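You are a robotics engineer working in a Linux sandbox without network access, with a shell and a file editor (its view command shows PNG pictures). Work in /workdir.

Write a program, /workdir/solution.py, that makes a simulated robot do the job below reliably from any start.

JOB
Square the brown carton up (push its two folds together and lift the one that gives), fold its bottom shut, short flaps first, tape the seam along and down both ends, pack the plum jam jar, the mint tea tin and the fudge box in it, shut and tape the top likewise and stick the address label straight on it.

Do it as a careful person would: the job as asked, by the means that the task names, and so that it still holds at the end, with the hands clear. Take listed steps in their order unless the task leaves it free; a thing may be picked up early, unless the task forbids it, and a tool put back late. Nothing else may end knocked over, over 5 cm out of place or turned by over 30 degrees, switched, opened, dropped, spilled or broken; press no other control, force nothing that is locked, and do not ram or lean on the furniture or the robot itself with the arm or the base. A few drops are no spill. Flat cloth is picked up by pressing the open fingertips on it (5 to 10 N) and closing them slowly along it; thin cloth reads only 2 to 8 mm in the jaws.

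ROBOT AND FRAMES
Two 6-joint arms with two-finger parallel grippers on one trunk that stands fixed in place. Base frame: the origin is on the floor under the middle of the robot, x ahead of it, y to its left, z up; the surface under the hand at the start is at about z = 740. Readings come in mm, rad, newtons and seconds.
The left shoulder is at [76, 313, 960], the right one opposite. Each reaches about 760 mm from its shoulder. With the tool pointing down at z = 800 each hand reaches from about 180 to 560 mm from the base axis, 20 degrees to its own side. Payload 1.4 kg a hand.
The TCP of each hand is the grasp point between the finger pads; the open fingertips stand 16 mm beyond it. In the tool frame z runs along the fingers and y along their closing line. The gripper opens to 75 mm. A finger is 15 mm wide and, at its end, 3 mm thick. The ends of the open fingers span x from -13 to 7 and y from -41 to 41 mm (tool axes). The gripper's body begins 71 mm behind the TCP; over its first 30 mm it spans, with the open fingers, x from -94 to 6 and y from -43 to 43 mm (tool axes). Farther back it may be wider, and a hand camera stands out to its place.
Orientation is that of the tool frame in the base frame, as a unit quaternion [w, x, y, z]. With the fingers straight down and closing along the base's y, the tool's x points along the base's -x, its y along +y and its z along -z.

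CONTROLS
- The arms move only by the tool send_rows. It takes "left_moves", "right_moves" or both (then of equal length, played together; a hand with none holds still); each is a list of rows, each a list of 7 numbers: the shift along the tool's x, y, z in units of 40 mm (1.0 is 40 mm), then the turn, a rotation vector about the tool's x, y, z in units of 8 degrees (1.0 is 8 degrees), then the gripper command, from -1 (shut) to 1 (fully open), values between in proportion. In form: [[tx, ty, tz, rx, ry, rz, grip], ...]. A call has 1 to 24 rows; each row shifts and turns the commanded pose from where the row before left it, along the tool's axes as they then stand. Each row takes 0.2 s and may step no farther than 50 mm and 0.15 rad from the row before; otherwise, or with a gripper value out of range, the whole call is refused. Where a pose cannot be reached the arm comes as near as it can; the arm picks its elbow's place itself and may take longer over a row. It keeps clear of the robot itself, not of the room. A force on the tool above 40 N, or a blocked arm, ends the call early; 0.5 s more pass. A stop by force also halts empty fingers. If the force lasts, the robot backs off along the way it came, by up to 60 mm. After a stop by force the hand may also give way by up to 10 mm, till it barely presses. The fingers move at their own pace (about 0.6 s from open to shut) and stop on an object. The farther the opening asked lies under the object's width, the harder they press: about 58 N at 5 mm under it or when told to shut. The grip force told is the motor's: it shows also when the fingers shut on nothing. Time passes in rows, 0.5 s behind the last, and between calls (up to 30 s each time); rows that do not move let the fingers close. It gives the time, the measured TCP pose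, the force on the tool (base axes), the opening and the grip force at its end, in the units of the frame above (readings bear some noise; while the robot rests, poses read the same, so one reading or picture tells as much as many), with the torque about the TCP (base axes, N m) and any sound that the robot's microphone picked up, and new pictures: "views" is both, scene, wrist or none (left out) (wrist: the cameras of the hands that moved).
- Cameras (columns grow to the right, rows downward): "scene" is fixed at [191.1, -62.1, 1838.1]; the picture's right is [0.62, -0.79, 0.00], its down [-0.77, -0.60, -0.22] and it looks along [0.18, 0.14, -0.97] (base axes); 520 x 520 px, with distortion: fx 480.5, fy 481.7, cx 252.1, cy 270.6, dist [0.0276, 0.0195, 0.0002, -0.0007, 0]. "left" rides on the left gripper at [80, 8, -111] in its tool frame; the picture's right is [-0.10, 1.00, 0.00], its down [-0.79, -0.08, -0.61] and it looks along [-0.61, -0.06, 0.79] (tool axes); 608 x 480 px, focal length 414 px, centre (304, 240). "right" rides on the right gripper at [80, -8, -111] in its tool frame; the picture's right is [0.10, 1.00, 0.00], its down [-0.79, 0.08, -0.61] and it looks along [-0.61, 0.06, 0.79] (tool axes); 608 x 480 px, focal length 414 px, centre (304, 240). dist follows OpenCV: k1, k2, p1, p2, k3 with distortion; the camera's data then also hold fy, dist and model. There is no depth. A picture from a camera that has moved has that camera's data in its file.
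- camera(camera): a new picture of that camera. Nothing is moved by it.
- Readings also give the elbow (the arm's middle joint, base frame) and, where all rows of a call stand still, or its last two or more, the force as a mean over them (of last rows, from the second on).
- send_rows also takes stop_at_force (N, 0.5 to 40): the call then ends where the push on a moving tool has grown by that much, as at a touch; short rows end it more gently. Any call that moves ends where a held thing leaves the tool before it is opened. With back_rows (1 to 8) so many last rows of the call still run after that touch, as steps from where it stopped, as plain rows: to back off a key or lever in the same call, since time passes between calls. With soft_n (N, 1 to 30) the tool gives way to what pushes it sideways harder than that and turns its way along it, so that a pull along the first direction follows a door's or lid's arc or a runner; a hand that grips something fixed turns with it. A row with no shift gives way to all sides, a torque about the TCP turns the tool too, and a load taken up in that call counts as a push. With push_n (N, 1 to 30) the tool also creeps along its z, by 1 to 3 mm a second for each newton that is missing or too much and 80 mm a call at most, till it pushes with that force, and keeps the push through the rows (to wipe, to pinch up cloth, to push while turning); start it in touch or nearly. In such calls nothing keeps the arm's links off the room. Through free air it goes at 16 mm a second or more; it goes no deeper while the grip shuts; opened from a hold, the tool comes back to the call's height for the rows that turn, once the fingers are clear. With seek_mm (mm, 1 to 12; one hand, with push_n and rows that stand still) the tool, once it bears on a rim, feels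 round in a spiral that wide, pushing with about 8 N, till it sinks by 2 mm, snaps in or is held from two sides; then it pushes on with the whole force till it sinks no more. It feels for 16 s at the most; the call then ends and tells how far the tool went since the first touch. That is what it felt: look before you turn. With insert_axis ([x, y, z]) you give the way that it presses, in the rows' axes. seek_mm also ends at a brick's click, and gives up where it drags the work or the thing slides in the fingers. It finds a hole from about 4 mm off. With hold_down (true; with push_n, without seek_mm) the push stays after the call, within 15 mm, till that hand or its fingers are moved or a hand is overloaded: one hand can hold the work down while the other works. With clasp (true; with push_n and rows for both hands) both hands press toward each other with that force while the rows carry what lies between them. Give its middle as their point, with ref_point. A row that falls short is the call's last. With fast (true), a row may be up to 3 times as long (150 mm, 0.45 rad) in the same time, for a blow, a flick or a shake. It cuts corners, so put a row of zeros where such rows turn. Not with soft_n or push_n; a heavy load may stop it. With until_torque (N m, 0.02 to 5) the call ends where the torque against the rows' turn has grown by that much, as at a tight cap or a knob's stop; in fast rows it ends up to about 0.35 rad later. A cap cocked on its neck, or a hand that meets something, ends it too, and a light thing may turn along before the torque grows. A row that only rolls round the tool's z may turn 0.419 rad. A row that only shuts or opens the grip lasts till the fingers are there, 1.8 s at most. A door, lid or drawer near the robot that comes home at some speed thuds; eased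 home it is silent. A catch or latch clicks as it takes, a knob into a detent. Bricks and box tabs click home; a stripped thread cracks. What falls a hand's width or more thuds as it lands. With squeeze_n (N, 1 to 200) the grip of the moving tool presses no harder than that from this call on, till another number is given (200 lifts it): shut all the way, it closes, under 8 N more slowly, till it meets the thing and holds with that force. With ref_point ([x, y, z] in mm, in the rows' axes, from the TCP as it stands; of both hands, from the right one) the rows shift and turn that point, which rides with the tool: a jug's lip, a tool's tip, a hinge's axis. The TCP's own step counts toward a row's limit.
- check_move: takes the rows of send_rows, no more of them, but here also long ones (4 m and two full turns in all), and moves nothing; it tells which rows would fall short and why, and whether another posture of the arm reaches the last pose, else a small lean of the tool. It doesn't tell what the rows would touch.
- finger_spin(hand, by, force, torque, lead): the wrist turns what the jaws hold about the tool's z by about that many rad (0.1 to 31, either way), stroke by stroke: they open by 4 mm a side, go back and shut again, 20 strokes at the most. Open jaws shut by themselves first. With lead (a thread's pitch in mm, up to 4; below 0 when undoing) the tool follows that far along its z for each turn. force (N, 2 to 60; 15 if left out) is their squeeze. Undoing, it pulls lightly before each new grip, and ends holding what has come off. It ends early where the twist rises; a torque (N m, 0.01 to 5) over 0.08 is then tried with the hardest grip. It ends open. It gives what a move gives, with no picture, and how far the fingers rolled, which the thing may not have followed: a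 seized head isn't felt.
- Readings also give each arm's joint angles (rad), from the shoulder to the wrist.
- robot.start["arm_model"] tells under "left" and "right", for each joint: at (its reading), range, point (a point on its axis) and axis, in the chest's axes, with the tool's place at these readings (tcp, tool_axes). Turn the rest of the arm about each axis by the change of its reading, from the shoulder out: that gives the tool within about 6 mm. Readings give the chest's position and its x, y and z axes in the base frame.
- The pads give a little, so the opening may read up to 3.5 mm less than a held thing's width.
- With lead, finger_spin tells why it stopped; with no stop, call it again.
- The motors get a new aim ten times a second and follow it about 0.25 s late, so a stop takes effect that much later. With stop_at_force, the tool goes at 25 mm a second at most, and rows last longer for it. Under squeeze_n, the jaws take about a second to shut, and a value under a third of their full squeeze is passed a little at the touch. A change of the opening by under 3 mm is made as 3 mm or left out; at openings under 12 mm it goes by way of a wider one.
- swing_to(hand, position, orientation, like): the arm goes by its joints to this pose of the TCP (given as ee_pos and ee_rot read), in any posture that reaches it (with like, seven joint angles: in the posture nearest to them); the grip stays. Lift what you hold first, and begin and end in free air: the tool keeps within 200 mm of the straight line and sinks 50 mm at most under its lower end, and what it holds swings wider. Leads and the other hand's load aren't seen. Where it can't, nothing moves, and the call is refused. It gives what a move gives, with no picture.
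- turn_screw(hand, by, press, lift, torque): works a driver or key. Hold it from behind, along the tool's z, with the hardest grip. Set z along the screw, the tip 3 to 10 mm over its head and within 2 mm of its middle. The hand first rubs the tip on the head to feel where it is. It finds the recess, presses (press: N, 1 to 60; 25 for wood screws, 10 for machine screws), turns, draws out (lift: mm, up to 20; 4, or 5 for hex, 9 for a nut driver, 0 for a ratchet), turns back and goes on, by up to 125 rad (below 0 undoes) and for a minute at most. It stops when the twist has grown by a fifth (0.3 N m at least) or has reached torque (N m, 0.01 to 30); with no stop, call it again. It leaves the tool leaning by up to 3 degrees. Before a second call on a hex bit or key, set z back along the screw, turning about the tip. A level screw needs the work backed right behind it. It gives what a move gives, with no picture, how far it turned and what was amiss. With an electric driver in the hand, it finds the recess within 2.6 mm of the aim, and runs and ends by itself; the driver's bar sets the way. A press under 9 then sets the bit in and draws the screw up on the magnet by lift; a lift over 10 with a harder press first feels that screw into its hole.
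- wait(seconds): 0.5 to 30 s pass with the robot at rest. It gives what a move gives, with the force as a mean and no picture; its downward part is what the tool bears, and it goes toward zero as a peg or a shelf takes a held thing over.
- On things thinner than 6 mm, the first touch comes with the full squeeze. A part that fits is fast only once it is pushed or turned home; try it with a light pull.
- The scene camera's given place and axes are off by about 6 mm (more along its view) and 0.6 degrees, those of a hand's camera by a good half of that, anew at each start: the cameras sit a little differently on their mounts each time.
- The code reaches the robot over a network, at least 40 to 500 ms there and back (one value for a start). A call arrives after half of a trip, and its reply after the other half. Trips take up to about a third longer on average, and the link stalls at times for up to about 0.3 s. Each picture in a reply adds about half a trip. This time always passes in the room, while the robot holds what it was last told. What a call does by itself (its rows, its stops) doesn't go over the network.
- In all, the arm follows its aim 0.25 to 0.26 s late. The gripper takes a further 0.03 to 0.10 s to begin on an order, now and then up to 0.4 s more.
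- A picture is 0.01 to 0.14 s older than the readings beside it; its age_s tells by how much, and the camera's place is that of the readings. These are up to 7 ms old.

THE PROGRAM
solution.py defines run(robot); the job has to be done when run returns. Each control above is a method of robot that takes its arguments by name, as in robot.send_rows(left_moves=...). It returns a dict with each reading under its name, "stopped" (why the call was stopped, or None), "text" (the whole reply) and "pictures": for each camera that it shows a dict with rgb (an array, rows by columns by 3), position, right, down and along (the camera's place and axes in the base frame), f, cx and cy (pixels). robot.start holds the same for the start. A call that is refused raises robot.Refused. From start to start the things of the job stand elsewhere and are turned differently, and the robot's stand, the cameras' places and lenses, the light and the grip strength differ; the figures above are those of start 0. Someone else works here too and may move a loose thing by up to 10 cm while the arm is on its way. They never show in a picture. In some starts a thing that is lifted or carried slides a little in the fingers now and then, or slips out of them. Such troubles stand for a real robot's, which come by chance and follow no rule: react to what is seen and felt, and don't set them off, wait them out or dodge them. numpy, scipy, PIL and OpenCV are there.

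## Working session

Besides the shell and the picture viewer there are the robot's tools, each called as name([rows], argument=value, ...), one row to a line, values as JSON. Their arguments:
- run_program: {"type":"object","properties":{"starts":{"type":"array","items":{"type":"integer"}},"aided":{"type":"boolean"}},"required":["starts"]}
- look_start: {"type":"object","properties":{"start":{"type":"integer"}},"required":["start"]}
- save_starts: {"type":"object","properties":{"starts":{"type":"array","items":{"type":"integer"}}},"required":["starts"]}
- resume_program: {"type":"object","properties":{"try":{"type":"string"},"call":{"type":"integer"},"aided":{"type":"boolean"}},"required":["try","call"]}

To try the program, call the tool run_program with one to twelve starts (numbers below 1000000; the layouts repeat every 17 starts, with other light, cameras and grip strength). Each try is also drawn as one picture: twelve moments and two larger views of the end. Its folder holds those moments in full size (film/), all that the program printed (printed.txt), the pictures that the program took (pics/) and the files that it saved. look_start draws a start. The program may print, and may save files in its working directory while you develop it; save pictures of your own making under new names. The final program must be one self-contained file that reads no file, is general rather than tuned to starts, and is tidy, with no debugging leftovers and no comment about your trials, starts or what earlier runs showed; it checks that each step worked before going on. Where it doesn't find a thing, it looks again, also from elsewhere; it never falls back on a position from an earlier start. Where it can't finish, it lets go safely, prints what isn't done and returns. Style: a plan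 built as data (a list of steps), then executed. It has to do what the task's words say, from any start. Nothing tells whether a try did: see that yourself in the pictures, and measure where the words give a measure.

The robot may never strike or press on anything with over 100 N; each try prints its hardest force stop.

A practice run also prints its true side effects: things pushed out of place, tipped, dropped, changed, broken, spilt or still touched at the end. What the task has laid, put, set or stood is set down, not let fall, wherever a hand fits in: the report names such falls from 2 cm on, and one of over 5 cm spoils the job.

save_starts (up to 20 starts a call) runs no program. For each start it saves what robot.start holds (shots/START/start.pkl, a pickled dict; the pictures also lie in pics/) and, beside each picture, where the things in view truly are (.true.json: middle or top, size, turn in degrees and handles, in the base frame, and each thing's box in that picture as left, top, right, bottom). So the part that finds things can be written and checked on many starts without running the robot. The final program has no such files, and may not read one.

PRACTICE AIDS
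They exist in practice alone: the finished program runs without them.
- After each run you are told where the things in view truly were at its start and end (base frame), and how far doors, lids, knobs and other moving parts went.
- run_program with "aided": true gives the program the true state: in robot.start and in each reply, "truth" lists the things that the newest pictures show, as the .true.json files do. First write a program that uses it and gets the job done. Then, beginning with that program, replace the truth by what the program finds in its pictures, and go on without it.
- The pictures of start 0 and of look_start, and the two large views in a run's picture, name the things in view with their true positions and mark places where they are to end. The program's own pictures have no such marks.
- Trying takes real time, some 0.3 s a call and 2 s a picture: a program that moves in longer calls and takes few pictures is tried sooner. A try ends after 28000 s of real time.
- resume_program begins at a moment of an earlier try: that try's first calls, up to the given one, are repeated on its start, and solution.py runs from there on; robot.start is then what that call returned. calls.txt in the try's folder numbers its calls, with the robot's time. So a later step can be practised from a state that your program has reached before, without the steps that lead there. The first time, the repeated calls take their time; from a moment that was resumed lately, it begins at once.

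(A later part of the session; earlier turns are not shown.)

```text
truly, at the start (base frame, mm): brown carton middle [521.0, 78.0, 742.0], turned -70.0 degrees; plum jam jar middle [443.0, 323.0, 778.0], turned 57.0 degrees; brown carton inside top [480.0, 63.0, 818.0], turned -70.0 degrees; mint tea tin middle [499.0, 412.0, 779.0], turned 57.0 degrees; fudge box middle [544.0, 324.0, 764.0], turned 59.0 degrees; address label middle [559.0, -257.0, 815.0], turned -98.0 degrees; gift tray middle [506.0, 348.0, 746.0], turned 57.0 degrees; brown carton front bottom flap middle [438.0, 47.0, 742.0], turned to 0.0 degrees (shut 90.0, open 0.0); brown carton left bottom flap middle [430.0, 82.0, 748.0], turned to 0.0 degrees (shut 90.0, open 0.0); brown carton back bottom flap middle [490.0, -93.0, 751.0], turned to 0.0 degrees (shut 90.0, open 0.0); brown carton right bottom flap middle [506.0, -125.0, 744.0], turned to -0.0 degrees (shut 90.0, open 0.0); brown carton left wall middle [509.0, 111.0, 748.0], turned to 2.0 degrees (shut 90.0, open 0.0); brown carton left top flap middle [589.0, 141.0, 748.0], turned to 0.0 degrees (shut 90.0, open 0.0); brown carton back wall middle [574.0, -62.0, 751.0], turned to 178.0 degrees (shut 90.0, open 0.0); brown carton front top flap middle [605.0, 109.0, 742.0], turned to 0.0 degrees (shut 90.0, open 0.0); label feeder middle [585.0, -260.0, 777.0], turned -98.0 degrees
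truly, at the end (base frame, mm): brown carton middle [498.0, 112.0, 792.0], turned -16.0 degrees; address label middle [470.0, 13.0, 845.0], turned -107.0 degrees; brown carton left top flap middle [406.0, 59.0, 839.0], turned to 90.0 degrees (shut 90.0, open 0.0); brown carton back top flap middle [466.0, 1.0, 843.0], turned to 90.3 degrees (shut 90.0, open 0.0); brown carton front top flap middle [487.0, 76.0, 843.0], turned to 90.3 degrees (shut 90.0, open 0.0); brown carton back wall middle [456.0, -36.0, 792.0], turned to 90.1 degrees (shut 90.0, open 0.0); brown carton left wall middle [369.0, 69.0, 792.0], turned to 89.9 degrees (shut 90.0, open 0.0); brown carton right top flap middle [548.0, 18.0, 839.0], turned to 90.0 degrees (shut 90.0, open 0.0); brown carton right wall middle [584.0, 8.0, 792.0], turned to 89.9 degrees (shut 90.0, open 0.0); label feeder middle [585.0, -260.0, 777.0], turned -98.0 degrees; gift tray middle [506.0, 348.0, 746.0], turned 57.0 degrees
truly, parts that move: brown carton front bottom flap turns from 90 (shut) to 0 (open) degrees: 0 at the start, 0 to 90.3 on the way, 90.1 at the end; brown carton left bottom flap turns from 90 (shut) to 0 (open) degrees: 0 at the start, 0 to 107.2 on the way, 89.7 at the end; brown carton back bottom flap turns from 90 (shut) to 0 (open) degrees: 0 at the start, -11 to 90.3 on the way, 90 at the end; brown carton right bottom flap turns from 90 (shut) to 0 (open) degrees: -0 at the start, -0.6 to 161.3 on the way, 89.7 at the end; brown carton left wall turns from 90 (shut) to 0 (open) degrees: 2 at the start, 2 to 135 on the way, 89.9 at the end; brown carton left top flap turns from 90 (shut) to 0 (open) degrees: 0 at the start, 0 to 162.3 on the way, 90 at the end; brown carton back wall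 turns from 90 (shut) to 0 (open) degrees: 178 at the start, 45 to 178 on the way, 90.1 at the end; brown carton front top flap turns from 90 (shut) to 0 (open) degrees: 0 at the start, -0.5 to 90.3 on the way, 90.3 at the end

start 416: the program ran to its end; ended at 1556 s after 742 calls; force stops 0; side effects: none; picture: runs/120_start416/film.png
truly, at the start (base frame, mm): brown carton middle [382.0, 91.0, 742.0], turned -75.0 degrees; plum jam jar middle [616.0, 450.0, 778.0], turned -108.0 degrees; brown carton inside top [339.0, 79.0, 818.0], turned -75.0 degrees; mint tea tin middle [583.0, 350.0, 779.0], turned -108.0 degrees; fudge box middle [518.0, 424.0, 764.0], turned -106.0 degrees; address label middle [537.0, -268.0, 815.0], turned -85.0 degrees; brown carton back bottom flap middle [336.0, -77.0, 751.0], turned to 0.0 degrees (shut 90.0, open 0.0); brown carton front bottom flap middle [296.0, 67.0, 742.0], turned to 0.0 degrees (shut 90.0, open 0.0); brown carton left bottom flap middle [290.0, 102.0, 748.0], turned to 0.0 degrees (shut 90.0, open 0.0); brown carton back wall middle [421.0, -54.0, 751.0], turned to 178.0 degrees (shut 90.0, open 0.0); brown carton left wall middle [372.0, 125.0, 748.0], turned to 2.0 degrees (shut 90.0, open 0.0); brown carton left top flap middle [454.0, 147.0, 748.0], turned to 0.0 degrees (shut 90.0, open 0.0); brown carton back top flap middle [507.0, -30.0, 751.0], turned to 0.0 degrees (shut 90.0, open 0.0); brown carton front top flap middle [467.0, 114.0, 742.0], turned to 0.0 degrees (shut 90.0, open 0.0); gift tray middle [561.0, 410.0, 746.0], turned -108.0 degrees; label feeder middle [563.0, -266.0, 777.0], turned -85.0 degrees
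truly, at the end (base frame, mm): brown carton middle [477.0, 125.0, 792.0], turned -16.0 degrees; address label middle [447.0, 25.0, 845.0], turned -107.0 degrees; brown carton left top flap middle [386.0, 72.0, 839.0], turned to 90.0 degrees (shut 90.0, open 0.0); brown carton back top flap middle [447.0, 13.0, 843.0], turned to 90.3 degrees (shut 90.0, open 0.0); brown carton front top flap middle [466.0, 88.0, 843.0], turned to 90.3 degrees (shut 90.0, open 0.0); brown carton left wall middle [349.0, 82.0, 792.0], turned to 89.0 degrees (shut 90.0, open 0.0); brown carton back wall middle [436.0, -23.0, 792.0], turned to 91.0 degrees (shut 90.0, open 0.0); brown carton right top flap middle [527.0, 30.0, 839.0], turned to 89.9 degrees (shut 90.0, open 0.0); brown carton right wall middle [564.0, 19.0, 792.0], turned to 89.0 degrees (shut 90.0, open 0.0); label feeder middle [563.0, -266.0, 777.0], turned -85.0 degrees; blue tape gun middle [430.0, -430.0, 769.0], turned -5.0 degrees; gift tray middle [561.0, 410.0, 746.0], turned -108.0 degrees
truly, parts that move: brown carton back bottom flap turns from 90 (shut) to 0 (open) degrees: 0 at the start, -10.7 to 90.3 on the way, 90 at the end; brown carton front bottom flap turns from 90 (shut) to 0 (open) degrees: 0 at the start, 0 to 90.3 on the way, 90 at the end; brown carton left bottom flap turns from 90 (shut) to 0 (open) degrees: 0 at the start, 0 to 103.8 on the way, 89.8 at the end; brown carton back wall turns from 90 (shut) to 0 (open) degrees: 178 at the start, 45 to 178 on the way, 91 at the end; brown carton left wall turns from 90 (shut) to 0 (open) degrees: 2 at the start, 2 to 135 on the way, 89 at the end; brown carton left top flap turns from 90 (shut) to 0 (open) degrees: 0 at the start, 0 to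 162.8 on the way, 90 at the end; brown carton back top flap turns from 90 (shut) to 0 (open) degrees: 0 at the start, -10.6 to 90.3 on the way, 90.3 at the end; brown carton front top flap turns from 90 (shut) to 0 (open) degrees: 0 at the start, -2.1 to 90.3 on the way, 90.3 at the end

start 417: the program ran to its end; ended at 1977 s after 830 calls; force stops 0; side effects: none; picture: runs/120_start417/film.png
truly, at the start (base frame, mm): brown carton middle [355.0, 100.0, 742.0], turned -90.0 degrees; plum jam jar middle [471.0, 364.0, 778.0], turned 102.0 degrees; brown carton inside top [310.0, 100.0, 818.0], turned -90.0 degrees; mint tea tin middle [450.0, 467.0, 779.0], turned 102.0 degrees; fudge box middle [543.0, 435.0, 764.0], turned 104.0 degrees; address label middle [424.0, -255.0, 815.0], turned -90.0 degrees; brown carton back bottom flap middle [266.0, -50.0, 751.0], turned to 0.0 degrees (shut 90.0, open 0.0); brown carton back wall middle [355.0, -50.0, 751.0], turned to 178.0 degrees (shut 90.0, open 0.0); brown carton front bottom flap middle [266.0, 100.0, 742.0], turned to 0.0 degrees (shut 90.0, open 0.0); brown carton left bottom flap middle [270.0, 135.0, 748.0], turned to 0.0 degrees (shut 90.0, open 0.0); brown carton left wall middle [355.0, 135.0, 748.0], turned to 2.0 degrees (shut 90.0, open 0.0); brown carton back top flap middle [444.0, -50.0, 751.0], turned to 0.0 degrees (shut 90.0, open 0.0); brown carton front top flap middle [444.0, 100.0, 742.0], turned to 0.0 degrees (shut 90.0, open 0.0); brown carton left top flap middle [440.0, 135.0, 748.0], turned to 0.0 degrees (shut 90.0, open 0.0); label feeder middle [450.0, -255.0, 777.0], turned -90.0 degrees; gift tray middle [499.0, 426.0, 746.0], turned 102.0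 degrees
truly, at the end (base frame, mm): brown carton middle [480.0, 139.0, 792.0], turned -13.0 degrees; address label middle [457.0, 38.0, 845.0], turned -103.0 degrees; brown carton left top flap middle [391.0, 80.0, 839.0], turned to 90.0 degrees (shut 90.0, open 0.0); brown carton back top flap middle [454.0, 26.0, 843.0], turned to 90.3 degrees (shut 90.0, open 0.0); brown carton front top flap middle [471.0, 102.0, 843.0], turned to 90.3 degrees (shut 90.0, open 0.0); brown carton left wall middle [354.0, 89.0, 792.0], turned to 89.9 degrees (shut 90.0, open 0.0); brown carton back wall middle [446.0, -11.0, 792.0], turned to 90.1 degrees (shut 90.0, open 0.0); brown carton right top flap middle [535.0, 48.0, 839.0], turned to 89.9 degrees (shut 90.0, open 0.0); label feeder middle [450.0, -255.0, 777.0], turned -90.0 degrees; brown carton right wall middle [572.0, 39.0, 792.0], turned to 89.9 degrees (shut 90.0, open 0.0); gift tray middle [499.0, 426.0, 746.0], turned 102.0 degrees; blue tape gun middle [392.0, -411.0, 769.0], turned -1.0 degrees; carton leaflet middle [740.0, -91.0, 873.0], turned -91.0 degrees
truly, parts that move: brown carton back bottom flap turns from 90 (shut) to 0 (open) degrees: 0 at the start, -10.2 to 90.3 on the way, 90 at the end; brown carton back wall turns from 90 (shut) to 0 (open) degrees: 178 at the start, 45 to 178 on the way, 90.1 at the end; brown carton front bottom flap turns from 90 (shut) to 0 (open) degrees: 0 at the start, -1.3 to 90.3 on the way, 90 at the end; brown carton left bottom flap turns from 90 (shut) to 0 (open) degrees: 0 at the start, 0 to 104.1 on the way, 89.7 at the end; brown carton left wall turns from 90 (shut) to 0 (open) degrees: 2 at the start, 2 to 135 on the way, 89.9 at the end; brown carton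 back top flap turns from 90 (shut) to 0 (open) degrees: 0 at the start, -3.8 to 90.3 on the way, 90.3 at the end; brown carton front top flap turns from 90 (shut) to 0 (open) degrees: 0 at the start, -3.8 to 90.3 on the way, 90.3 at the end; brown carton left top flap turns from 90 (shut) to 0 (open) degrees: 0 at the start, 0 to 163 on the way, 90 at the end

start 418: the program ran to its end; ended at 1588 s after 730 calls; force stops 0; side effects: none; picture: runs/120_start418/film.png
truly, at the start (base frame, mm): brown carton middle [449.0, 54.0, 742.0], turned -93.0 degrees; plum jam jar middle [568.0, 406.0, 778.0], turned -66.0 degrees; brown carton inside top [404.0, 57.0, 818.0], turned -93.0 degrees; mint tea tin middle [611.0, 310.0, 779.0], turned -66.0 degrees; fudge box middle [513.0, 320.0, 764.0], turned -64.0 degrees; address label middle [485.0, -311.0, 815.0], turned -96.0 degrees; brown carton back bottom flap middle [352.0, -91.0, 751.0], turned to 0.0 degrees (shut 90.0, open 0.0); brown carton back wall middle [441.0, -95.0, 751.0], turned to 178.0 degrees (shut 90.0, open 0.0); brown carton front bottom flap middle [360.0, 59.0, 742.0], turned to 0.0 degrees (shut 90.0, open 0.0); brown carton left bottom flap middle [366.0, 94.0, 748.0], turned to 0.0 degrees (shut 90.0, open 0.0); brown carton left wall middle [451.0, 89.0, 748.0], turned to 2.0 degrees (shut 90.0, open 0.0); brown carton back top flap middle [530.0, -100.0, 751.0], turned to 0.0 degrees (shut 90.0, open 0.0); brown carton front top flap middle [538.0, 50.0, 742.0], turned to 0.0 degrees (shut 90.0, open 0.0); brown carton left top flap middle [536.0, 85.0, 748.0], turned to 0.0 degrees (shut 90.0, open 0.0); label feeder middle [511.0, -314.0, 777.0], turned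 -96.0 degrees
truly, at the end (base frame, mm): brown carton middle [489.0, 125.0, 792.0], turned -19.0 degrees; address label middle [460.0, 23.0, 845.0], turned -110.0 degrees; brown carton left top flap middle [395.0, 77.0, 839.0], turned to 90.0 degrees (shut 90.0, open 0.0); brown carton back top flap middle [453.0, 15.0, 843.0], turned to 90.3 degrees (shut 90.0, open 0.0); brown carton left wall middle [359.0, 89.0, 792.0], turned to 88.8 degrees (shut 90.0, open 0.0); brown carton front top flap middle [476.0, 89.0, 843.0], turned to 90.3 degrees (shut 90.0, open 0.0); brown carton back wall middle [441.0, -21.0, 792.0], turned to 91.2 degrees (shut 90.0, open 0.0); brown carton right top flap middle [534.0, 27.0, 839.0], turned to 89.9 degrees (shut 90.0, open 0.0); brown carton back bottom flap middle [453.0, 15.0, 742.0], turned to 90.0 degrees (shut 90.0, open 0.0); brown carton right wall middle [570.0, 15.0, 792.0], turned to 88.8 degrees (shut 90.0, open 0.0); label feeder middle [511.0, -314.0, 777.0], turned -96.0 degrees; gift tray middle [554.0, 339.0, 746.0], turned -66.0 degrees
truly, parts that move: brown carton back bottom flap turns from 90 (shut) to 0 (open) degrees: 0 at the start, -10.5 to 90.3 on the way, 90 at the end; brown carton back wall turns from 90 (shut) to 0 (open) degrees: 178 at the start, 45 to 178 on the way, 91.2 at the end; brown carton front bottom flap turns from 90 (shut) to 0 (open) degrees: 0 at the start, 0 to 90.3 on the way, 90 at the end; brown carton left bottom flap turns from 90 (shut) to 0 (open) degrees: 0 at the start, 0 to 105 on the way, 89.7 at the end; brown carton left wall turns from 90 (shut) to 0 (open) degrees: 2 at the start, 2 to 135 on the way, 88.8 at the end; brown carton back top flap turns from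 90 (shut) to 0 (open) degrees: 0 at the start, -2.9 to 90.3 on the way, 90.3 at the end; brown carton front top flap turns from 90 (shut) to 0 (open) degrees: 0 at the start, -1.7 to 90.3 on the way, 90.3 at the end; brown carton left top flap turns from 90 (shut) to 0 (open) degrees: 0 at the start, 0 to 162.6 on the way, 90 at the end

start 419: the program ran to its end; ended at 1876 s after 840 calls; force stops 0; side effects: none; picture: runs/120_start419/film.png
truly, at the start (base frame, mm): brown carton middle [261.0, -185.0, 742.0], turned -111.0 degrees; plum jam jar middle [564.0, -176.0, 778.0], turned 98.0 degrees; brown carton inside top [219.0, -169.0, 818.0], turned -111.0 degrees; mint tea tin middle [550.0, -72.0, 779.0], turned 98.0 degrees; fudge box middle [641.0, -111.0, 764.0], turned 100.0 degrees; address label middle [87.0, -529.0, 815.0], turned -142.0 degrees; brown carton back top flap middle [289.0, -357.0, 751.0], turned to 0.0 degrees (shut 90.0, open 0.0); carton leaflet middle [398.0, -612.0, 873.0], turned -143.0 degrees; brown carton back wall middle [207.0, -325.0, 751.0], turned to 178.0 degrees (shut 90.0, open 0.0); brown carton front top flap middle [344.0, -217.0, 742.0], turned to 0.0 degrees (shut 90.0, open 0.0); brown carton back bottom flap middle [124.0, -292.0, 751.0], turned to 0.0 degrees (shut 90.0, open 0.0); label feeder middle [103.0, -549.0, 777.0], turned -142.0 degrees; brown carton left top flap middle [353.0, -183.0, 748.0], turned to 0.0 degrees (shut 90.0, open 0.0); brown carton left wall middle [274.0, -152.0, 748.0], turned to 2.0 degrees (shut 90.0, open 0.0); brown carton front bottom flap middle [178.0, -153.0, 742.0], turned to 0.0 degrees (shut 90.0, open 0.0); brown carton left bottom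 flap middle [194.0, -121.0, 748.0], turned to 0.0 degrees (shut 90.0, open 0.0)
truly, at the end (base frame, mm): brown carton middle [257.0, -175.0, 792.0], turned 120.0 degrees; address label middle [311.0, -141.0, 845.0], turned -61.0 degrees; brown carton front top flap middle [290.0, -156.0, 843.0], turned to 90.2 degrees (shut 90.0, open 0.0); brown carton left top flap middle [360.0, -200.0, 839.0], turned to 89.9 degrees (shut 90.0, open 0.0); brown carton back top flap middle [356.0, -117.0, 843.0], turned to 90.3 degrees (shut 90.0, open 0.0); brown carton right top flap middle [286.0, -73.0, 839.0], turned to 89.9 degrees (shut 90.0, open 0.0); brown carton right wall middle [267.0, -40.0, 792.0], turned to 89.5 degrees (shut 90.0, open 0.0); brown carton left wall middle [379.0, -233.0, 792.0], turned to 89.5 degrees (shut 90.0, open 0.0); brown carton back wall middle [389.0, -98.0, 792.0], turned to 90.5 degrees (shut 90.0, open 0.0); label feeder middle [103.0, -549.0, 777.0], turned -142.0 degrees; gift tray middle [599.0, -128.0, 746.0], turned 96.0 degrees
truly, parts that move: brown carton back top flap turns from 90 (shut) to 0 (open) degrees: 0 at the start, 0 to 90.3 on the way, 90.3 at the end; brown carton back wall turns from 90 (shut) to 0 (open) degrees: 178 at the start, 45 to 178 on the way, 90.5 at the end; brown carton front top flap turns from 90 (shut) to 0 (open) degrees: 0 at the start, -2.1 to 90.3 on the way, 90.2 at the end; brown carton back bottom flap turns from 90 (shut) to 0 (open) degrees: 0 at the start, -9.9 to 90.3 on the way, 90.2 at the end; brown carton left top flap turns from 90 (shut) to 0 (open) degrees: 0 at the start, 0 to 105 on the way, 89.9 at the end; brown carton left wall turns from 90 (shut) to 0 (open)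 degrees: 2 at the start, 2 to 135 on the way, 89.5 at the end; brown carton front bottom flap turns from 90 (shut) to 0 (open) degrees: 0 at the start, -1.5 to 90.3 on the way, 90 at the end; brown carton left bottom flap turns from 90 (shut) to 0 (open) degrees: 0 at the start, 0 to 163.4 on the way, 89.7 at the end

start 420: the program ran to its end; ended at 1627 s after 735 calls; force stops 0; side effects: none; picture: runs/120_start420/film.png
truly, at the start (base frame, mm): brown carton middle [477.0, 86.0, 742.0], turned -82.0 degrees; plum jam jar middle [600.0, 461.0, 778.0], turned -44.0 degrees; brown carton inside top [433.0, 80.0, 818.0], turned -82.0 degrees; mint tea tin middle [676.0, 388.0, 779.0], turned -44.0 degrees; fudge box middle [581.0, 362.0, 764.0], turned -42.0 degrees; address label middle [524.0, -250.0, 815.0], turned -97.0 degrees; brown carton back bottom flap middle [409.0, -75.0, 751.0], turned to 0.0 degrees (shut 90.0, open 0.0); brown carton front bottom flap middle [389.0, 74.0, 742.0], turned to 0.0 degrees (shut 90.0, open 0.0); brown carton left bottom flap middle [388.0, 109.0, 748.0], turned to 0.0 degrees (shut 90.0, open 0.0); brown carton back wall middle [497.0, -63.0, 751.0], turned to 178.0 degrees (shut 90.0, open 0.0); brown carton left wall middle [472.0, 121.0, 748.0], turned to 2.0 degrees (shut 90.0, open 0.0); brown carton back top flap middle [585.0, -51.0, 751.0], turned to 0.0 degrees (shut 90.0, open 0.0); brown carton front top flap middle [565.0, 98.0, 742.0], turned to 0.0 degrees (shut 90.0, open 0.0); label feeder middle [550.0, -254.0, 777.0], turned -97.0 degrees; brown carton left top flap middle [557.0, 132.0, 748.0], turned to 0.0 degrees (shut 90.0, open 0.0)
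truly, at the end (base frame, mm): brown carton middle [484.0, 146.0, 792.0], turned -17.0 degrees; address label middle [458.0, 45.0, 845.0], turned -108.0 degrees; brown carton left top flap middle [392.0, 94.0, 839.0], turned to 90.0 degrees (shut 90.0, open 0.0); brown carton back top flap middle [451.0, 35.0, 843.0], turned to 90.2 degrees (shut 90.0, open 0.0); brown carton left wall middle [355.0, 105.0, 792.0], turned to 89.4 degrees (shut 90.0, open 0.0); brown carton front top flap middle [473.0, 109.0, 843.0], turned to 90.3 degrees (shut 90.0, open 0.0); brown carton back wall middle [440.0, -2.0, 792.0], turned to 90.6 degrees (shut 90.0, open 0.0); brown carton right top flap middle [532.0, 50.0, 839.0], turned to 89.9 degrees (shut 90.0, open 0.0); brown carton left bottom flap middle [392.0, 94.0, 745.0], turned to 89.7 degrees (shut 90.0, open 0.0); brown carton right wall middle [569.0, 39.0, 792.0], turned to 89.4 degrees (shut 90.0, open 0.0); label feeder middle [550.0, -254.0, 777.0], turned -97.0 degrees; blue tape gun middle [501.0, -421.0, 769.0], turned 1.0 degrees; gift tray middle [612.0, 394.0, 746.0], turned -44.0 degrees
truly, parts that move: brown carton back bottom flap turns from 90 (shut) to 0 (open) degrees: 0 at the start, -11.1 to 90.3 on the way, 90 at the end; brown carton front bottom flap turns from 90 (shut) to 0 (open) degrees: 0 at the start, 0 to 90.3 on the way, 90 at the end; brown carton left bottom flap turns from 90 (shut) to 0 (open) degrees: 0 at the start, 0 to 101.5 on the way, 89.7 at the end; brown carton back wall turns from 90 (shut) to 0 (open) degrees: 178 at the start, 45 to 178 on the way, 90.6 at the end; brown carton left wall turns from 90 (shut) to 0 (open) degrees: 2 at the start, 2 to 135 on the way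, 89.4 at the end; brown carton back top flap turns from 90 (shut) to 0 (open) degrees: 0 at the start, -10 to 90.3 on the way, 90.2 at the end; brown carton front top flap turns from 90 (shut) to 0 (open) degrees: 0 at the start, 0 to 90.3 on the way, 90.3 at the end; brown carton left top flap turns from 90 (shut) to 0 (open) degrees: 0 at the start, 0 to 160.4 on the way, 90 at the end

start 421: the program ran to its end; ended at 2138 s after 894 calls; force stops 0; side effects: none; picture: runs/120_start421/film.png
truly, at the start (base frame, mm): brown carton middle [246.0, -187.0, 742.0], turned -131.0 degrees; plum jam jar middle [533.0, -53.0, 778.0], turned -49.0 degrees; brown carton inside top [212.0, -157.0, 818.0], turned -131.0 degrees; mint tea tin middle [601.0, -132.0, 779.0], turned -49.0 degrees; fudge box middle [505.0, -150.0, 764.0], turned -47.0 degrees; address label middle [59.0, -560.0, 815.0], turned -135.0 degrees; brown carton back top flap middle [213.0, -358.0, 751.0], turned to 0.0 degrees (shut 90.0, open 0.0); brown carton back wall middle [147.0, -299.0, 751.0], turned to 178.0 degrees (shut 90.0, open 0.0); brown carton front top flap middle [312.0, -245.0, 742.0], turned to 0.0 degrees (shut 90.0, open 0.0); brown carton left top flap middle [333.0, -216.0, 748.0], turned to 0.0 degrees (shut 90.0, open 0.0); brown carton left wall middle [269.0, -160.0, 748.0], turned to 2.0 degrees (shut 90.0, open 0.0); brown carton back bottom flap middle [80.0, -240.0, 751.0], turned to 0.0 degrees (shut 90.0, open 0.0); carton leaflet middle [424.0, -623.0, 873.0], turned -130.0 degrees; label feeder middle [77.0, -579.0, 777.0], turned -135.0 degrees; brown carton front bottom flap middle [179.0, -128.0, 742.0], turned to 0.0 degrees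 (shut 90.0, open 0.0); brown carton left bottom flap middle [205.0, -104.0, 748.0], turned to 0.0 degrees (shut 90.0, open 0.0)
truly, at the end (base frame, mm): brown carton middle [362.0, -186.0, 792.0], turned -47.0 degrees; address label middle [301.0, -247.0, 845.0], turned -47.0 degrees; brown carton back top flap middle [278.0, -266.0, 843.0], turned to 90.2 degrees (shut 90.0, open 0.0); brown carton left top flap middle [256.0, -185.0, 839.0], turned to 89.9 degrees (shut 90.0, open 0.0); brown carton back wall middle [251.0, -292.0, 792.0], turned to 90.1 degrees (shut 90.0, open 0.0); brown carton front top flap middle [334.0, -212.0, 843.0], turned to 90.3 degrees (shut 90.0, open 0.0); brown carton right top flap middle [357.0, -292.0, 839.0], turned to 89.9 degrees (shut 90.0, open 0.0); brown carton left wall middle [229.0, -158.0, 792.0], turned to 89.9 degrees (shut 90.0, open 0.0); brown carton right wall middle [383.0, -320.0, 792.0], turned to 89.9 degrees (shut 90.0, open 0.0); label feeder middle [77.0, -579.0, 777.0], turned -135.0 degrees; gift tray middle [547.0, -134.0, 746.0], turned -51.0 degrees; carton leaflet middle [424.0, -623.0, 873.0], turned -130.0 degrees
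truly, parts that move: brown carton back top flap turns from 90 (shut) to 0 (open) degrees: 0 at the start, -4.2 to 90.3 on the way, 90.2 at the end; brown carton back wall turns from 90 (shut) to 0 (open) degrees: 178 at the start, 45 to 178 on the way, 90.1 at the end; brown carton front top flap turns from 90 (shut) to 0 (open) degrees: 0 at the start, -0.3 to 90.3 on the way, 90.3 at the end; brown carton left top flap turns from 90 (shut) to 0 (open) degrees: 0 at the start, 0 to 162.2 on the way, 89.9 at the end; brown carton left wall turns from 90 (shut) to 0 (open) degrees: 2 at the start, 2 to 135 on the way, 89.9 at the end; brown carton back bottom flap turns from 90 (shut) to 0 (open) degrees: 0 at the start, -12.2 to 90.3 on the way, 90 at the end; brown carton front bottom flap turns from 90 (shut) to 0 (open) degrees: 0 at the start, 0 to 90.3 on the way, 90.2 at the end; brown carton left bottom flap turns from 90 (shut) to 0 (open) degrees: 0 at the start, 0 to 109.3 on the way, 89.7 at the end

start 422: the program ran to its end; ended at 1651 s after 786 calls; force stops 0; side effects: none; picture: runs/120_start422/film.png
truly, at the start (base frame, mm): brown carton middle [319.0, 164.0, 742.0], turned -99.0 degrees; plum jam jar middle [442.0, 366.0, 778.0], turned 87.0 degrees; brown carton inside top [275.0, 171.0, 818.0], turned -99.0 degrees; mint tea tin middle [449.0, 470.0, 779.0], turned 87.0 degrees; fudge box middle [531.0, 415.0, 764.0], turned 89.0 degrees; address label middle [461.0, -262.0, 815.0], turned -76.0 degrees; brown carton back wall middle [295.0, 16.0, 751.0], turned to 178.0 degrees (shut 90.0, open 0.0); brown carton back bottom flap middle [207.0, 30.0, 751.0], turned to 0.0 degrees (shut 90.0, open 0.0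); brown carton back top flap middle [383.0, 2.0, 751.0], turned to 0.0 degrees (shut 90.0, open 0.0); brown carton front bottom flap middle [231.0, 178.0, 742.0], turned to 0.0 degrees (shut 90.0, open 0.0); brown carton left wall middle [324.0, 199.0, 748.0], turned to 2.0 degrees (shut 90.0, open 0.0); brown carton left bottom flap middle [240.0, 212.0, 748.0], turned to 0.0 degrees (shut 90.0, open 0.0); brown carton front top flap middle [406.0, 150.0, 742.0], turned to 0.0 degrees (shut 90.0, open 0.0); brown carton left top flap middle [408.0, 185.0, 748.0], turned to 0.0 degrees (shut 90.0, open 0.0); gift tray middle [486.0, 418.0, 746.0], turned 87.0 degrees; label feeder middle [486.0, -255.0, 777.0], turned -76.0 degrees
truly, at the end (base frame, mm): brown carton middle [478.0, 100.0, 792.0], turned -25.0 degrees; address label middle [436.0, 8.0, 845.0], turned -115.0 degrees; brown carton left top flap middle [379.0, 61.0, 839.0], turned to 90.0 degrees (shut 90.0, open 0.0); brown carton back top flap middle [431.0, -6.0, 843.0], turned to 90.3 degrees (shut 90.0, open 0.0); brown carton left wall middle [344.0, 76.0, 792.0], turned to 89.5 degrees (shut 90.0, open 0.0); brown carton front top flap middle [462.0, 65.0, 843.0], turned to 90.3 degrees (shut 90.0, open 0.0); brown carton back wall middle [415.0, -40.0, 792.0], turned to 90.5 degrees (shut 90.0, open 0.0); brown carton right top flap middle [513.0, -1.0, 839.0], turned to 90.0 degrees (shut 90.0, open 0.0); brown carton left bottom flap middle [379.0, 61.0, 745.0], turned to 89.7 degrees (shut 90.0, open 0.0); label feeder middle [486.0, -255.0, 777.0], turned -76.0 degrees; brown carton back bottom flap middle [431.0, -6.0, 742.0], turned to 90.0 degrees (shut 90.0, open 0.0); brown carton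 right wall middle [548.0, -17.0, 792.0], turned to 89.5 degrees (shut 90.0, open 0.0); gift tray middle [486.0, 418.0, 746.0], turned 87.0 degrees; blue tape gun middle [372.0, -459.0, 769.0], turned -12.0 degrees; carton leaflet middle [710.0, -7.0, 873.0], turned -84.0 degrees
truly, parts that move: brown carton back wall turns from 90 (shut) to 0 (open) degrees: 178 at the start, 45 to 178 on the way, 90.5 at the end; brown carton back bottom flap turns from 90 (shut) to 0 (open) degrees: 0 at the start, -18.7 to 90.3 on the way, 90 at the end; brown carton back top flap turns from 90 (shut) to 0 (open) degrees: 0 at the start, -7.1 to 90.3 on the way, 90.3 at the end; brown carton front bottom flap turns from 90 (shut) to 0 (open) degrees: 0 at the start, -0.2 to 90.3 on the way, 90 at the end; brown carton left wall turns from 90 (shut) to 0 (open) degrees: 2 at the start, 2 to 135 on the way, 89.5 at the end; brown carton left bottom flap turns from 90 (shut) to 0 (open) degrees: 0 at the start, -0.8 to 108.4 on the way, 89.7 at the end; brown carton front top flap turns from 90 (shut) to 0 (open) degrees: 0 at the start, -1.1 to 90.3 on the way, 90.3 at the end; brown carton left top flap turns from 90 (shut) to 0 (open) degrees: 0 at the start, -0.9 to 162.7 on the way, 90 at the end

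start 423: the program ran to its end; ended at 1834 s after 851 calls; force stops 0; side effects: none; picture: runs/120_start423/film.png
truly, at the start (base frame, mm): brown carton middle [354.0, 110.0, 742.0], turned -110.0 degrees; plum jam jar middle [383.0, 449.0, 778.0], turned -59.0 degrees; brown carton inside top [312.0, 126.0, 818.0], turned -110.0 degrees; mint tea tin middle [438.0, 359.0, 779.0], turned -59.0 degrees; fudge box middle [339.0, 357.0, 764.0], turned -57.0 degrees; address label middle [405.0, -262.0, 815.0], turned -97.0 degrees; brown carton back bottom flap middle [219.0, 0.0, 751.0], turned to 0.0 degrees (shut 90.0, open 0.0); brown carton back wall middle [303.0, -31.0, 751.0], turned to 178.0 degrees (shut 90.0, open 0.0); brown carton front bottom flap middle [270.0, 141.0, 742.0], turned to 0.0 degrees (shut 90.0, open 0.0); gift tray middle [377.0, 381.0, 746.0], turned -59.0 degrees; brown carton back top flap middle [386.0, -61.0, 751.0], turned to 0.0 degrees (shut 90.0, open 0.0); brown carton left bottom flap middle [286.0, 172.0, 748.0], turned to 0.0 degrees (shut 90.0, open 0.0); brown carton left wall middle [366.0, 143.0, 748.0], turned to 2.0 degrees (shut 90.0, open 0.0); brown carton front top flap middle [437.0, 80.0, 742.0], turned to 0.0 degrees (shut 90.0, open 0.0); brown carton left top flap middle [446.0, 114.0, 748.0], turned to 0.0 degrees (shut 90.0, open 0.0); label feeder middle [431.0, -265.0, 777.0], turned -97.0 degrees
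truly, at the end (base frame, mm): brown carton middle [453.0, 166.0, 792.0], turned -12.0 degrees; address label middle [433.0, 59.0, 845.0], turned -102.0 degrees; brown carton left top flap middle [366.0, 107.0, 839.0], turned to 90.0 degrees (shut 90.0, open 0.0); brown carton back top flap middle [432.0, 52.0, 843.0], turned to 90.3 degrees (shut 90.0, open 0.0); brown carton front top flap middle [445.0, 129.0, 843.0], turned to 90.3 degrees (shut 90.0, open 0.0); brown carton left wall middle [329.0, 114.0, 792.0], turned to 88.6 degrees (shut 90.0, open 0.0); brown carton back wall middle [424.0, 15.0, 792.0], turned to 91.4 degrees (shut 90.0, open 0.0); brown carton right top flap middle [510.0, 74.0, 839.0], turned to 90.0 degrees (shut 90.0, open 0.0); brown carton back bottom flap middle [432.0, 52.0, 742.0], turned to 90.0 degrees (shut 90.0, open 0.0); label feeder middle [431.0, -265.0, 777.0], turned -97.0 degrees; gift tray middle [377.0, 381.0, 746.0], turned -59.0 degrees; brown carton right wall middle [547.0, 67.0, 792.0], turned to 88.6 degrees (shut 90.0, open 0.0); carton leaflet middle [700.0, 15.0, 873.0], turned -98.0 degrees; blue tape gun middle [322.0, -416.0, 769.0], turned -10.0 degrees
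truly, parts that move: brown carton back bottom flap turns from 90 (shut) to 0 (open) degrees: 0 at the start, -11 to 90.3 on the way, 90 at the end; brown carton back wall turns from 90 (shut) to 0 (open) degrees: 178 at the start, 45 to 178 on the way, 91.4 at the end; brown carton front bottom flap turns from 90 (shut) to 0 (open) degrees: 0 at the start, 0 to 90.3 on the way, 90 at the end; brown carton back top flap turns from 90 (shut) to 0 (open) degrees: 0 at the start, -7.6 to 90.3 on the way, 90.3 at the end; brown carton left bottom flap turns from 90 (shut) to 0 (open) degrees: 0 at the start, -0.5 to 108.1 on the way, 89.8 at the end; brown carton left wall turns from 90 (shut) to 0 (open) degrees: 2 at the start, 2 to 135 on the way, 88.6 at the end; brown carton front top flap turns from 90 (shut) to 0 (open) degrees: 0 at the start, -1.1 to 90.3 on the way, 90.3 at the end; brown carton left top flap turns from 90 (shut) to 0 (open) degrees: 0 at the start, 0 to 163.1 on the way, 90 at the end
```

```bash
cd /workdir && tools/t 120
```

```text
## 412 (L4) DONE
14: NOTE 367 heard: snap
28: NOTE 686 heard: snap
## 413 (L5) LEFT OFF bring the top within the tape gun's reach it did not work
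14: NOTE 312 heard: snap
23: STOP 532 4 (left hand): the held thing left the tool; the commanded pose is now the measured
28: NOTE 654 heard: rip, snap, rip
28: NOTE 655 heard: snap
28: the strip did not run in one piece
28: NOTE 726 heard: rip, snap
28: the strip did not run in one piece
28: the carton does not stand as it should
## 414 (L6) DONE
14: NOTE 319 heard: snap
28: NOTE 657 heard: snap
## 415 (L7) DONE
14: NOTE 334 heard: snap
20: the plum jam jar met something on its way into the carton
23: STOP 563 4 (left hand): the held thing left the tool; the commanded pose is now the measured
28: NOTE 686 heard: snap
## 416 (L8) DONE
14: NOTE 330 heard: snap
21: NOTE 497 the left forearm leant on something, up to 4 N
21: NOTE 498 the left forearm leant on something, up to 5 N
21: NOTE 499 the left forearm leant on something, up to 4 N
23: STOP 531 4 (left hand): the held thing left the tool; the commanded pose is now the measured
28: NOTE 655 heard: snap
## 417 (L9) DONE
12: NOTE 289 the right wrist leant on something, up to 7 N
14: NOTE 424 heard: snap
23: STOP 619 4 (left hand): the held thing left the tool; the commanded pose is now the measured
28: NOTE 743 heard: snap
## 418 (L10) DONE
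14: NOTE 322 heard: snap
23: STOP 520 4 (left hand): the held thing left the tool; the commanded pose is now the measured
28: NOTE 643 heard: snap, rip, snap
## 419 (L11) DONE
14: NOTE 360 heard: snap
23: STOP 579 4 (left hand): the held thing left the tool; the commanded pose is now the measured
28: NOTE 702 heard: snap, rip, snap, rip, snap, rip, snap, rip
## 420 (L12) DONE
14: NOTE 329 heard: snap
15: NOTE 345 right hand out of reach, approached as far as the arm can: row 1 (row 1: the arm can
23: STOP 525 4 (left hand): the held thing left the tool; the commanded pose is now the measured
28: NOTE 648 heard: snap
## 421 (L13) DONE
14: NOTE 361 heard: snap
14: NOTE 365 right hand out of reach, approached as far as the arm can: row 12 (row 12: the arm c
23: STOP 583 5 (left hand): the held thing left the tool; the commanded pose is now the measured
28: NOTE 773 heard: snap
## 422 (L14) DONE
14: NOTE 380 heard: rip, snap
21: NOTE 543 left hand out of reach, approached as far as the arm can: row 1 (row 1: the arm can'
23: STOP 576 4 (left hand): the held thing left the tool; the commanded pose is now the measured
28: NOTE 699 heard: snap, rip, snap, rip, snap, rip, snap
## 423 (L15) DONE
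14: NOTE 427 heard: snap
19: NOTE 512 left hand out of reach, approached as far as the arm can: row 1 (row 1: the arm can'
21: the mint tea tin met something on its way into the carton
21: NOTE 605 the left forearm leant on something, up to 4 N
23: STOP 638 3 (left hand): the held thing left the tool; the commanded pose is now the measured
28: NOTE 763 heard: snap, rip, snap, rip, snap
```

```bash
cd /workdir && cat src/tape.py src/gun.py; sed -n '/^-- 27/,$p' runs/120_start413/out.txt | cut -c1-170 | head -70
```

```text
# ---------------------------------------------------------------- taping

# The roller's way: along the seam, over it, the handle's slope, and the push along the seam and upward.
# It goes round the corners through the air, where under pressure the soft arm would throw it off;
# the strip breaks if more than 30 mm round a corner are left out.
LEAD_IN = np.array([(-181, -44, 78, 0, 0), (-163, -44, 78, 0, 0)])
UP_FIRST_END = np.array([(-151, -44, 78, 0, 0), (-136, -44, 78, 0, 0), (-128, -43, 78, 6.7, 0), (-128, -14, 78, 6.7, 0.7),
                         (-136, -10, 78, 0.3, 0.5)])
ONTO_TOP = np.array([(-138, 15, 78, 0, 0.5), (-108, 15, 78, 0.7, 0.3), (-106, 11, 78, 1, 0), (-104, 11, 78, 1.2, -6.2),
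                     (-64, 11, 78, 1, -6.2)])
ALONG_TOP = np.array([(5, 11, 60, 0.8, -6), (70, 12, 42, 0.8, -6)])
OFF_TOP = np.array([(86, 12, 34, 0.8, -5), (107, 12, 34, 0.6, -3), (108, 14, 34, 0.5, 0), (135, 16, 34, 0.5, 0),
                    (135, -11, 34, 0, -0.7)])
ONTO_LAST_END = np.array([(135, -11, 34, 0, -0.7), (122, -11, 34, 0, -0.7), (122, -13, 34, -5.6, -1.2)])
DOWN_LAST_END = np.array([(122, -46, 34, -5.6, -1.8)])
PRESSED_ROLLER, CORNER_LEVEL = 10.0, -14.0
CUT = np.array([(122, -49, 46, -5.6, -1.5), (122, -51, 60, -5.6, -1.5), (125, -51, 60, 0, -0.5), (145, -48, 60, 0, 0)])


def seam_of(carton):
    """The frame on the shut flaps whose x runs along the seam, the way the tape is drawn: towards the robot."""
    T = carton.T @ pose((HALF_DEPTH[0] + BOARD) * Z)
    return T if T[:2, 0] @ (T[:2, 3] - arm_base("right")[:2] * (1, 0.5)) < 0 else T @ turned(rz(180))


def gun_way(job, seam, keys):
    """The right hand's poses for a stretch of the roller's way, and the aims that give its push."""
    poses = gun_at(seam, *keys.T[:3]) @ inv(job.gun_in_hand)
    pushes = keys[:, 3:] @ seam[:3, (0, 2)].T
    return poses, loaded("right", poses, pushes, apply(job.gun_in_hand, ROLLER))


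def gun_bulk(job, seam, *stretches):
    poses = np.vstack(gun_way(job, seam, np.vstack(stretches)))
    return body("right", ik("right", poses), 22, placed(job.gun_in_hand, GUN_BALLS)).reshape(-1, 4)


def plan_hold_shut(job, carton):
    """The left hand's way down onto both long flaps, a fingertip on each."""
    seam = seam_of(carton)
    along, lean, tilt, side = grid(range(30, 81, 10), range(-40, 61, 10), (-8, 0, 8), (0, 180))
    R = seam[:3, :3] @ rx(tilt) @ ry(lean) @ rz(side) @ FINGERS_DOWN
    gap_middle = np.mean([apply(inv(seam) @ F, FLAP * Z)[1] for F in carton.frames()[[4, 6]]]) * seam[:3, 1]
    paths = shifted(touch_at(apply(seam, along[:, None] * X), Z, R)[:, None], np.outer((110, 62, 0), Z) + np.outer((1, 1, 0), gap_middle))
    cost = abs(tilt) / 16 + np.maximum(give("left", paths[:, 2], Z) - 4, 0) / 3 + along / 150
    return job.best("left", paths, 66, cost, want=25, other=gun_bulk(job, seam, UP_FIRST_END[:3:2], ONTO_TOP[::4]), but=("carton",),
                    push=np.outer((0, 0, 1), -3 * seam[:3, 0] - 13 * Z))


def plan_steadying(job, carton):
    """The left hand's way down onto the taped top, behind the gun."""
    seam = seam_of(carton)
    along, n = grid(range(-80, 21, 20), np.flatnonzero(LEAN <= 60))
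    R = ATTITUDES[n.astype(int)]
    paths = shifted(touch_at(apply(seam, along[:, None] * X), Z, R)[:, None], np.outer((45, 0), Z))
    cost = np.maximum(give("left", paths[:, 1], Z) - 5, 0) / 2 + along / 300 + 0.3
    return job.best("left", paths, 0, cost, want=25, also=[folded(carton, {0: 90, 2: 90}).shapes()] * 2, but=("carton",),
                    other=gun_bulk(job, seam, ALONG_TOP[1:], OFF_TOP[3:4], DOWN_LAST_END, CUT[1:2]), push=np.outer((0, 1), 1.5 * seam[:3, 0] - 13 * Z))


def plan_gun_run(job, carton):
    if margin(ik("right", gun_way(job, seam_of(carton), LEAD_IN)[0])).min() < 0:
        raise Failed("the far end is out of the gun's reach")
    poses, aims = gun_way(job, seam_of(carton), np.vstack([UP_FIRST_END, ONTO_TOP, ALONG_TOP, OFF_TOP, ONTO_LAST_END[1:], DOWN_LAST_END, CUT]))
    job.best("right", poses[None], 22, want=25, but=("arm", "carton", "gun"), load=placed(job.gun_in_hand, GUN_BALLS))
    job.best("right", aims[None], 22, but=("arm", *job.things), want=1e-3, load=NOTHING)


def plan_taping(job, carton):
    plan_gun_run(job, carton)
    return plan_hold_shut(job, carton), plan_steadying(job, carton)


def tape_seam(job):
    """Run the gun up one end, along the seam and down the other end, while the left hand holds the carton."""
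    seam = seam_of(job.carton)
    far, near = gun_way(job, seam, LEAD_IN)[0]
    job.travel("right", far)
    job.ease(right=near)
    job.arms["right"].weigh()
    see_gun_in_hand(job)
    hold, steady = plan_taping(job, job.carton)

    def roll(keys, higher=0.0):
        job.sounds = []
        job.move(step=7, turn=4, hold=1, right=gun_way(job, shifted(seam, higher * Z), keys)[1])
        return job.sounds[:]

    def roller():
        return apply(inv(seam) @ job.arms["right"].pose @ job.gun_in_hand, ROLLER)

    def brace(T, push):
        job.move(step=6, left=loaded("left", T, push * seam[:3, 0] - min(13, 90 / give("left", T, Z)) * Z))

    job.travel("left", hold[0], 72)
    job.ease(left=hold[1])
    job.move(step=7, hold=1, opening=30, ramp=True, left=loaded("left", hold[2], -2 * seam[:3, 0] - 12 * Z))
    job.ease(right=gun_way(job, seam, UP_FIRST_END)[0][0])
    held = job.arms["left"].pose
    brace(held, -3)
    sounds = [roll(UP_FIRST_END[:-1])]
    if "rip" not in sounds[0]:
        roll(UP_FIRST_END[-3::-1])
        job.move(step=10, left=[held, hold[0]])
        raise Failed("the tape does not take")
    sounds[0] += roll(UP_FIRST_END[-2:], np.clip(CORNER_LEVEL - roller()[2], 0, 15))
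    brace(held, 0)
    sounds.append(roll(ONTO_TOP))
    job.move(step=10, left=shifted(held, 50 * Z))
    job.expect(folded(job.carton, dict.fromkeys(range(4), 90)))
    job.park("left")
    sounds.append(roll(ALONG_TOP))
    higher = np.clip(roller()[2] - PRESSED_ROLLER, -8, 8)
    job.travel("left", steady[0], 0)
    job.move(step=8, left=steady[1])
    brace(steady[1], 1.5)
    sounds.append(roll(OFF_TOP, higher))
    lower = np.clip(roller()[2] - higher - CORNER_LEVEL, 0, 9)
    sounds[3] += roll(ONTO_LAST_END, higher - lower)
    sounds.append(roll(DOWN_LAST_END, higher - lower / 2))
    if roller()[2] - higher > -30:  # it has caught on the wall's rim
        sounds[4] += roll(np.vstack([ONTO_LAST_END + (5, -12, 0, 0, 0), DOWN_LAST_END]), higher)
    roll(CUT, higher)
    job.move(step=10, left=[loaded("left", steady[1], -3 * Z), steady[0]])
    if any("snap" in heard for heard in sounds) or not all("rip" in sounds[k] for k in (0, 2, 4)):
        raise Failed("the strip did not run in one piece")
    job.strip_laid = True

# ---------------------------------------------------------------- the tape gun

# The gun's frame: origin in the handle's middle, x towards the roll, y to its upper side, z up as it lies.
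ROLL, ROLLER = vec(130, 25, 0), vec(235, -34, 0)
GUN_LEVEL = TABLE + 29
GUN_WEIGHT, GUN_MIDDLE = 4.0, vec(110, 0, -5)
GUN_BALLS = np.array([(x, 0, 0, 14) for x in range(-48, 60, 20)]
                     + [(*(ROLL + p), 15) for z in (-14, 14) for p in circle(40, z, 10)]
                     + [(*(ROLLER + (x, y, z)), 12) for x, y in ((0, 0), (-10, 14), (-37, 8), (-65, 10)) for z in (-17, 17)])
TAPING_GRASP = pose((38, 0, -6), down(0, 10, 180))
GUN_GRIPPED = 33 * X
GUN_AS_TAKEN = inv(TAPING_GRASP) @ pose((5, 0, 4.5))  # the pads draw the handle in a little


def lying_gun(place):
    return flat(*place, GUN_LEVEL)


def pick_and_place(starts, ends, lift):
    """Hand poses for moving a thing: before the grasp, at it, lifted, over the goal, at it, and withdrawn."""
    return np.stack([starts @ pose(-60 * Z), starts, shifted(starts, lift * Z), shifted(ends, lift * Z), ends,
                     ends @ pose(-60 * Z)], -3)


def plan_gun_shift(job, start, goal):
    A, B = lying_gun(start), lying_gun(goal)
    room = clearance(np.array([placed(blend(A, B, s), GUN_BALLS) for s in np.linspace(0, 1, 6)]), job.shapes(("gun", "table")))
    if room[1:].min() < min(room[0], 12) or room[-1] < 12:
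        raise Failed("no room for the tape gun")
    job.need_table(*apply(B, [ROLL + 30 * X, ROLL - 50 * Y, ROLL - 50 * X, ROLLER]))
    lean, tilt = grid(range(-20, 51, 10), (0, 3, 6))
    spots = np.outer(np.minimum(1.2 * lean - 2, 22), X) - 4 * Z  # upright fingers have to keep farther from the roll
    grasps, cost = np.r_[pose(spots, rx(tilt) @ down(0, lean)), [TAPING_GRASP]], np.r_[np.maximum(20 - lean, 0) / 40 + tilt / 6, 1.5]
    return job.best("right", pick_and_place(A @ grasps, B @ grasps, 14), 55, cost, but=("gun", "arm"), touching=("table",))


def plan_gun_grasp(job, place):
    T = lying_gun(place) @ TAPING_GRASP
    return job.best("right", np.array([[T @ pose(-60 * Z), T, shifted(T, 110 * Z)]]), 55, but=("gun", "arm"), touching=("table",))


def gun_spots(home):
    """Places near the gun's own where it may be taken the other way round, as taping needs."""
    spots = home + grid(range(-60, 141, 20), range(-120, 61, 20), range(20, 91, 10)).T
    reach = margin(ik("right", lying_gun(spots.T) @ TAPING_GRASP))
    return spots[np.argsort(norm((spots - home) * (1, 1, 2)) / 400 - np.minimum(reach, 0.3) / 0.15)][:300]


def plan_gun_way(job, start, goals, purpose):
    """The places by which the gun gets to a goal that serves the purpose; it may have to be grasped anew on the way."""
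    def plan(*way):
        for here, there in zip((start, *way), way):
            plan_gun_shift(job, here, there)
        purpose(job, way[-1])
        return way

    with contextlib.suppress(Failed):
        return job.best_of(plan, goals[:, None], 6)
    goal = job.best_place(goals, lambda goal: (purpose(job, goal), plan_gun_shift(job, goal, goal)), 3)
    stops = start + nearest(grid(range(-200, 201, 40), range(-200, 201, 40), range(-90, 91, 30)).T, wrap(goal - start, vec(9e3, 9e3, 360)) / 2)
    return job.best_of(plan, ((stop, goal) for stop in stops[:300]), 4)


def take_handle(job, above, T):
    if job.gun_home is None:
        job.gun_home = job.places["gun"]
    job.ease(right=T)
    job.grasp("right", 15, 27, "gun", above)
    job.arms["right"].weight = GUN_WEIGHT, apply(inv(T) @ lying_gun(job.places["gun"]), GUN_MIDDLE)


def leave_handle(job, T, place):
    job.move(step=8, hold=1, right=T)
    job.release("right", 55, T @ pose(-60 * Z))
    job.put("gun", place)


def shift_gun(job, goal):
    path = approach(job, "right", "gun", 55, lambda: plan_gun_shift(job, job.places["gun"], goal))
    take_handle(job, *path[:2])
    job.move(step=12, turn=5, right=path[2:4])
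    leave_handle(job, path[4], goal)


def put_gun_back(job):
    def near_home(job, place):
        job.worth -= norm(place - job.gun_home) / 30

    find(job, "gun")
    if not gun_is_home(job):
        homes = nearest(job.gun_home + grid((0, 12, 22, -12), (0, -12, -22, 12), (0,)).T, job.gun_home)
        for place in plan_gun_way(job, job.places["gun"], homes, near_home):
            shift_gun(job, place)


def gun_is_home(job):
    off = inv(lying_gun(job.gun_home)) @ lying_gun(job.places["gun"])
    return abs(bearing(off[:, 0])) < 15 and max(norm(apply(off, p) - p) for p in (0 * X, GUN_MIDDLE)) < 38


def take_gun(job):
    find(job, "gun")
    if not can(plan_gun_grasp, job, job.places["gun"]):
        spots = gun_spots(job.places["gun"] if job.gun_home is None else job.gun_home)
        for place in plan_gun_way(job, job.places["gun"], spots, plan_gun_grasp):
            shift_gun(job, place)
    path = approach(job, "right", "gun", 55, lambda: plan_gun_grasp(job, job.places["gun"]))
    take_handle(job, *path[:2])
    job.gun_in_hand = GUN_AS_TAKEN
    job.arms["right"].load = placed(job.gun_in_hand, GUN_BALLS)
    job.move(step=15, hold=1, right=path[2])
    job.arms["right"].weigh()


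def put_gun_down(job):
    T = lying_gun(job.places["gun"]) @ pose(4.5 * Z) @ inv(job.gun_in_hand)
    job.travel("right", shifted(T, 70 * Z))
    job.ease(right=shifted(T, 12 * Z))
    leave_handle(job, T, job.places["gun"])
    job.gun_in_hand = GUN_AS_TAKEN


def gun_at(seam, x, z, steep):
    """The gun with its roller at x along the seam and z over it, and its handle raised by steep."""
    R = ry(-np.asarray(steep, float)) @ np.column_stack([-X, Z, Y])
    return seam @ pose(np.stack(np.broadcast_arrays(x, 0, z), -1) - R @ ROLLER, R)
-- 27 bring the top within the tape gun's reach
-- 28 tape the top
     gun [0. 0. 0.] err [3.2 0.3 1.5]
  NOTE 654 heard: rip, snap, rip
  NOTE 655 heard: snap
trouble as I tape the top: the strip did not run in one piece
     678 [471 55 794] y-20 sh90 [90 89 90 89] | err 4 1° sh-0 fl[0 0 0 0]
-- 28 tape the top
     gun [0. 0. 0.] err [-1.  -2.6  0.9]
  NOTE 726 heard: rip, snap
trouble as I tape the top: the strip did not run in one piece
trouble as I look at the work: the carton does not stand as it should
     760 [300 155 794] y-26 sh84 [89 89 90 90] | err 7 1° sh-6 fl[0 0 0 0]
-- 27 bring the top within the tape gun's reach
     779 [293 140 794] y-35 sh90 [90 89 90 90]
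-- 27 bring the top within the tape gun's reach
     799 [348 77 794] y-26 sh90 [89 89 90 90]
-- 27 bring the top within the tape gun's reach
     818 [347 81 794] y-28 sh90 [89 89 90 90]
-- 27 bring the top within the tape gun's reach
     837 [347 77 794] y-24 sh90 [89 89 90 90]
-- 27 bring the top within the tape gun's reach
     856 [346 79 794] y-27 sh90 [89 89 90 90]
-- 27 bring the top within the tape gun's reach
     875 [344 72 794] y-24 sh90 [89 89 90 90]
-- 27 bring the top within the tape gun's reach
     894 [344 75 794] y-25 sh90 [89 89 90 90]
GAVE UP it did not work
     902 see_near gun True [ 355.  -516.4   39.9] err [4.  3.6 0.9]
LEFT OFF bring the top within the tape gun's reach it did not work
```

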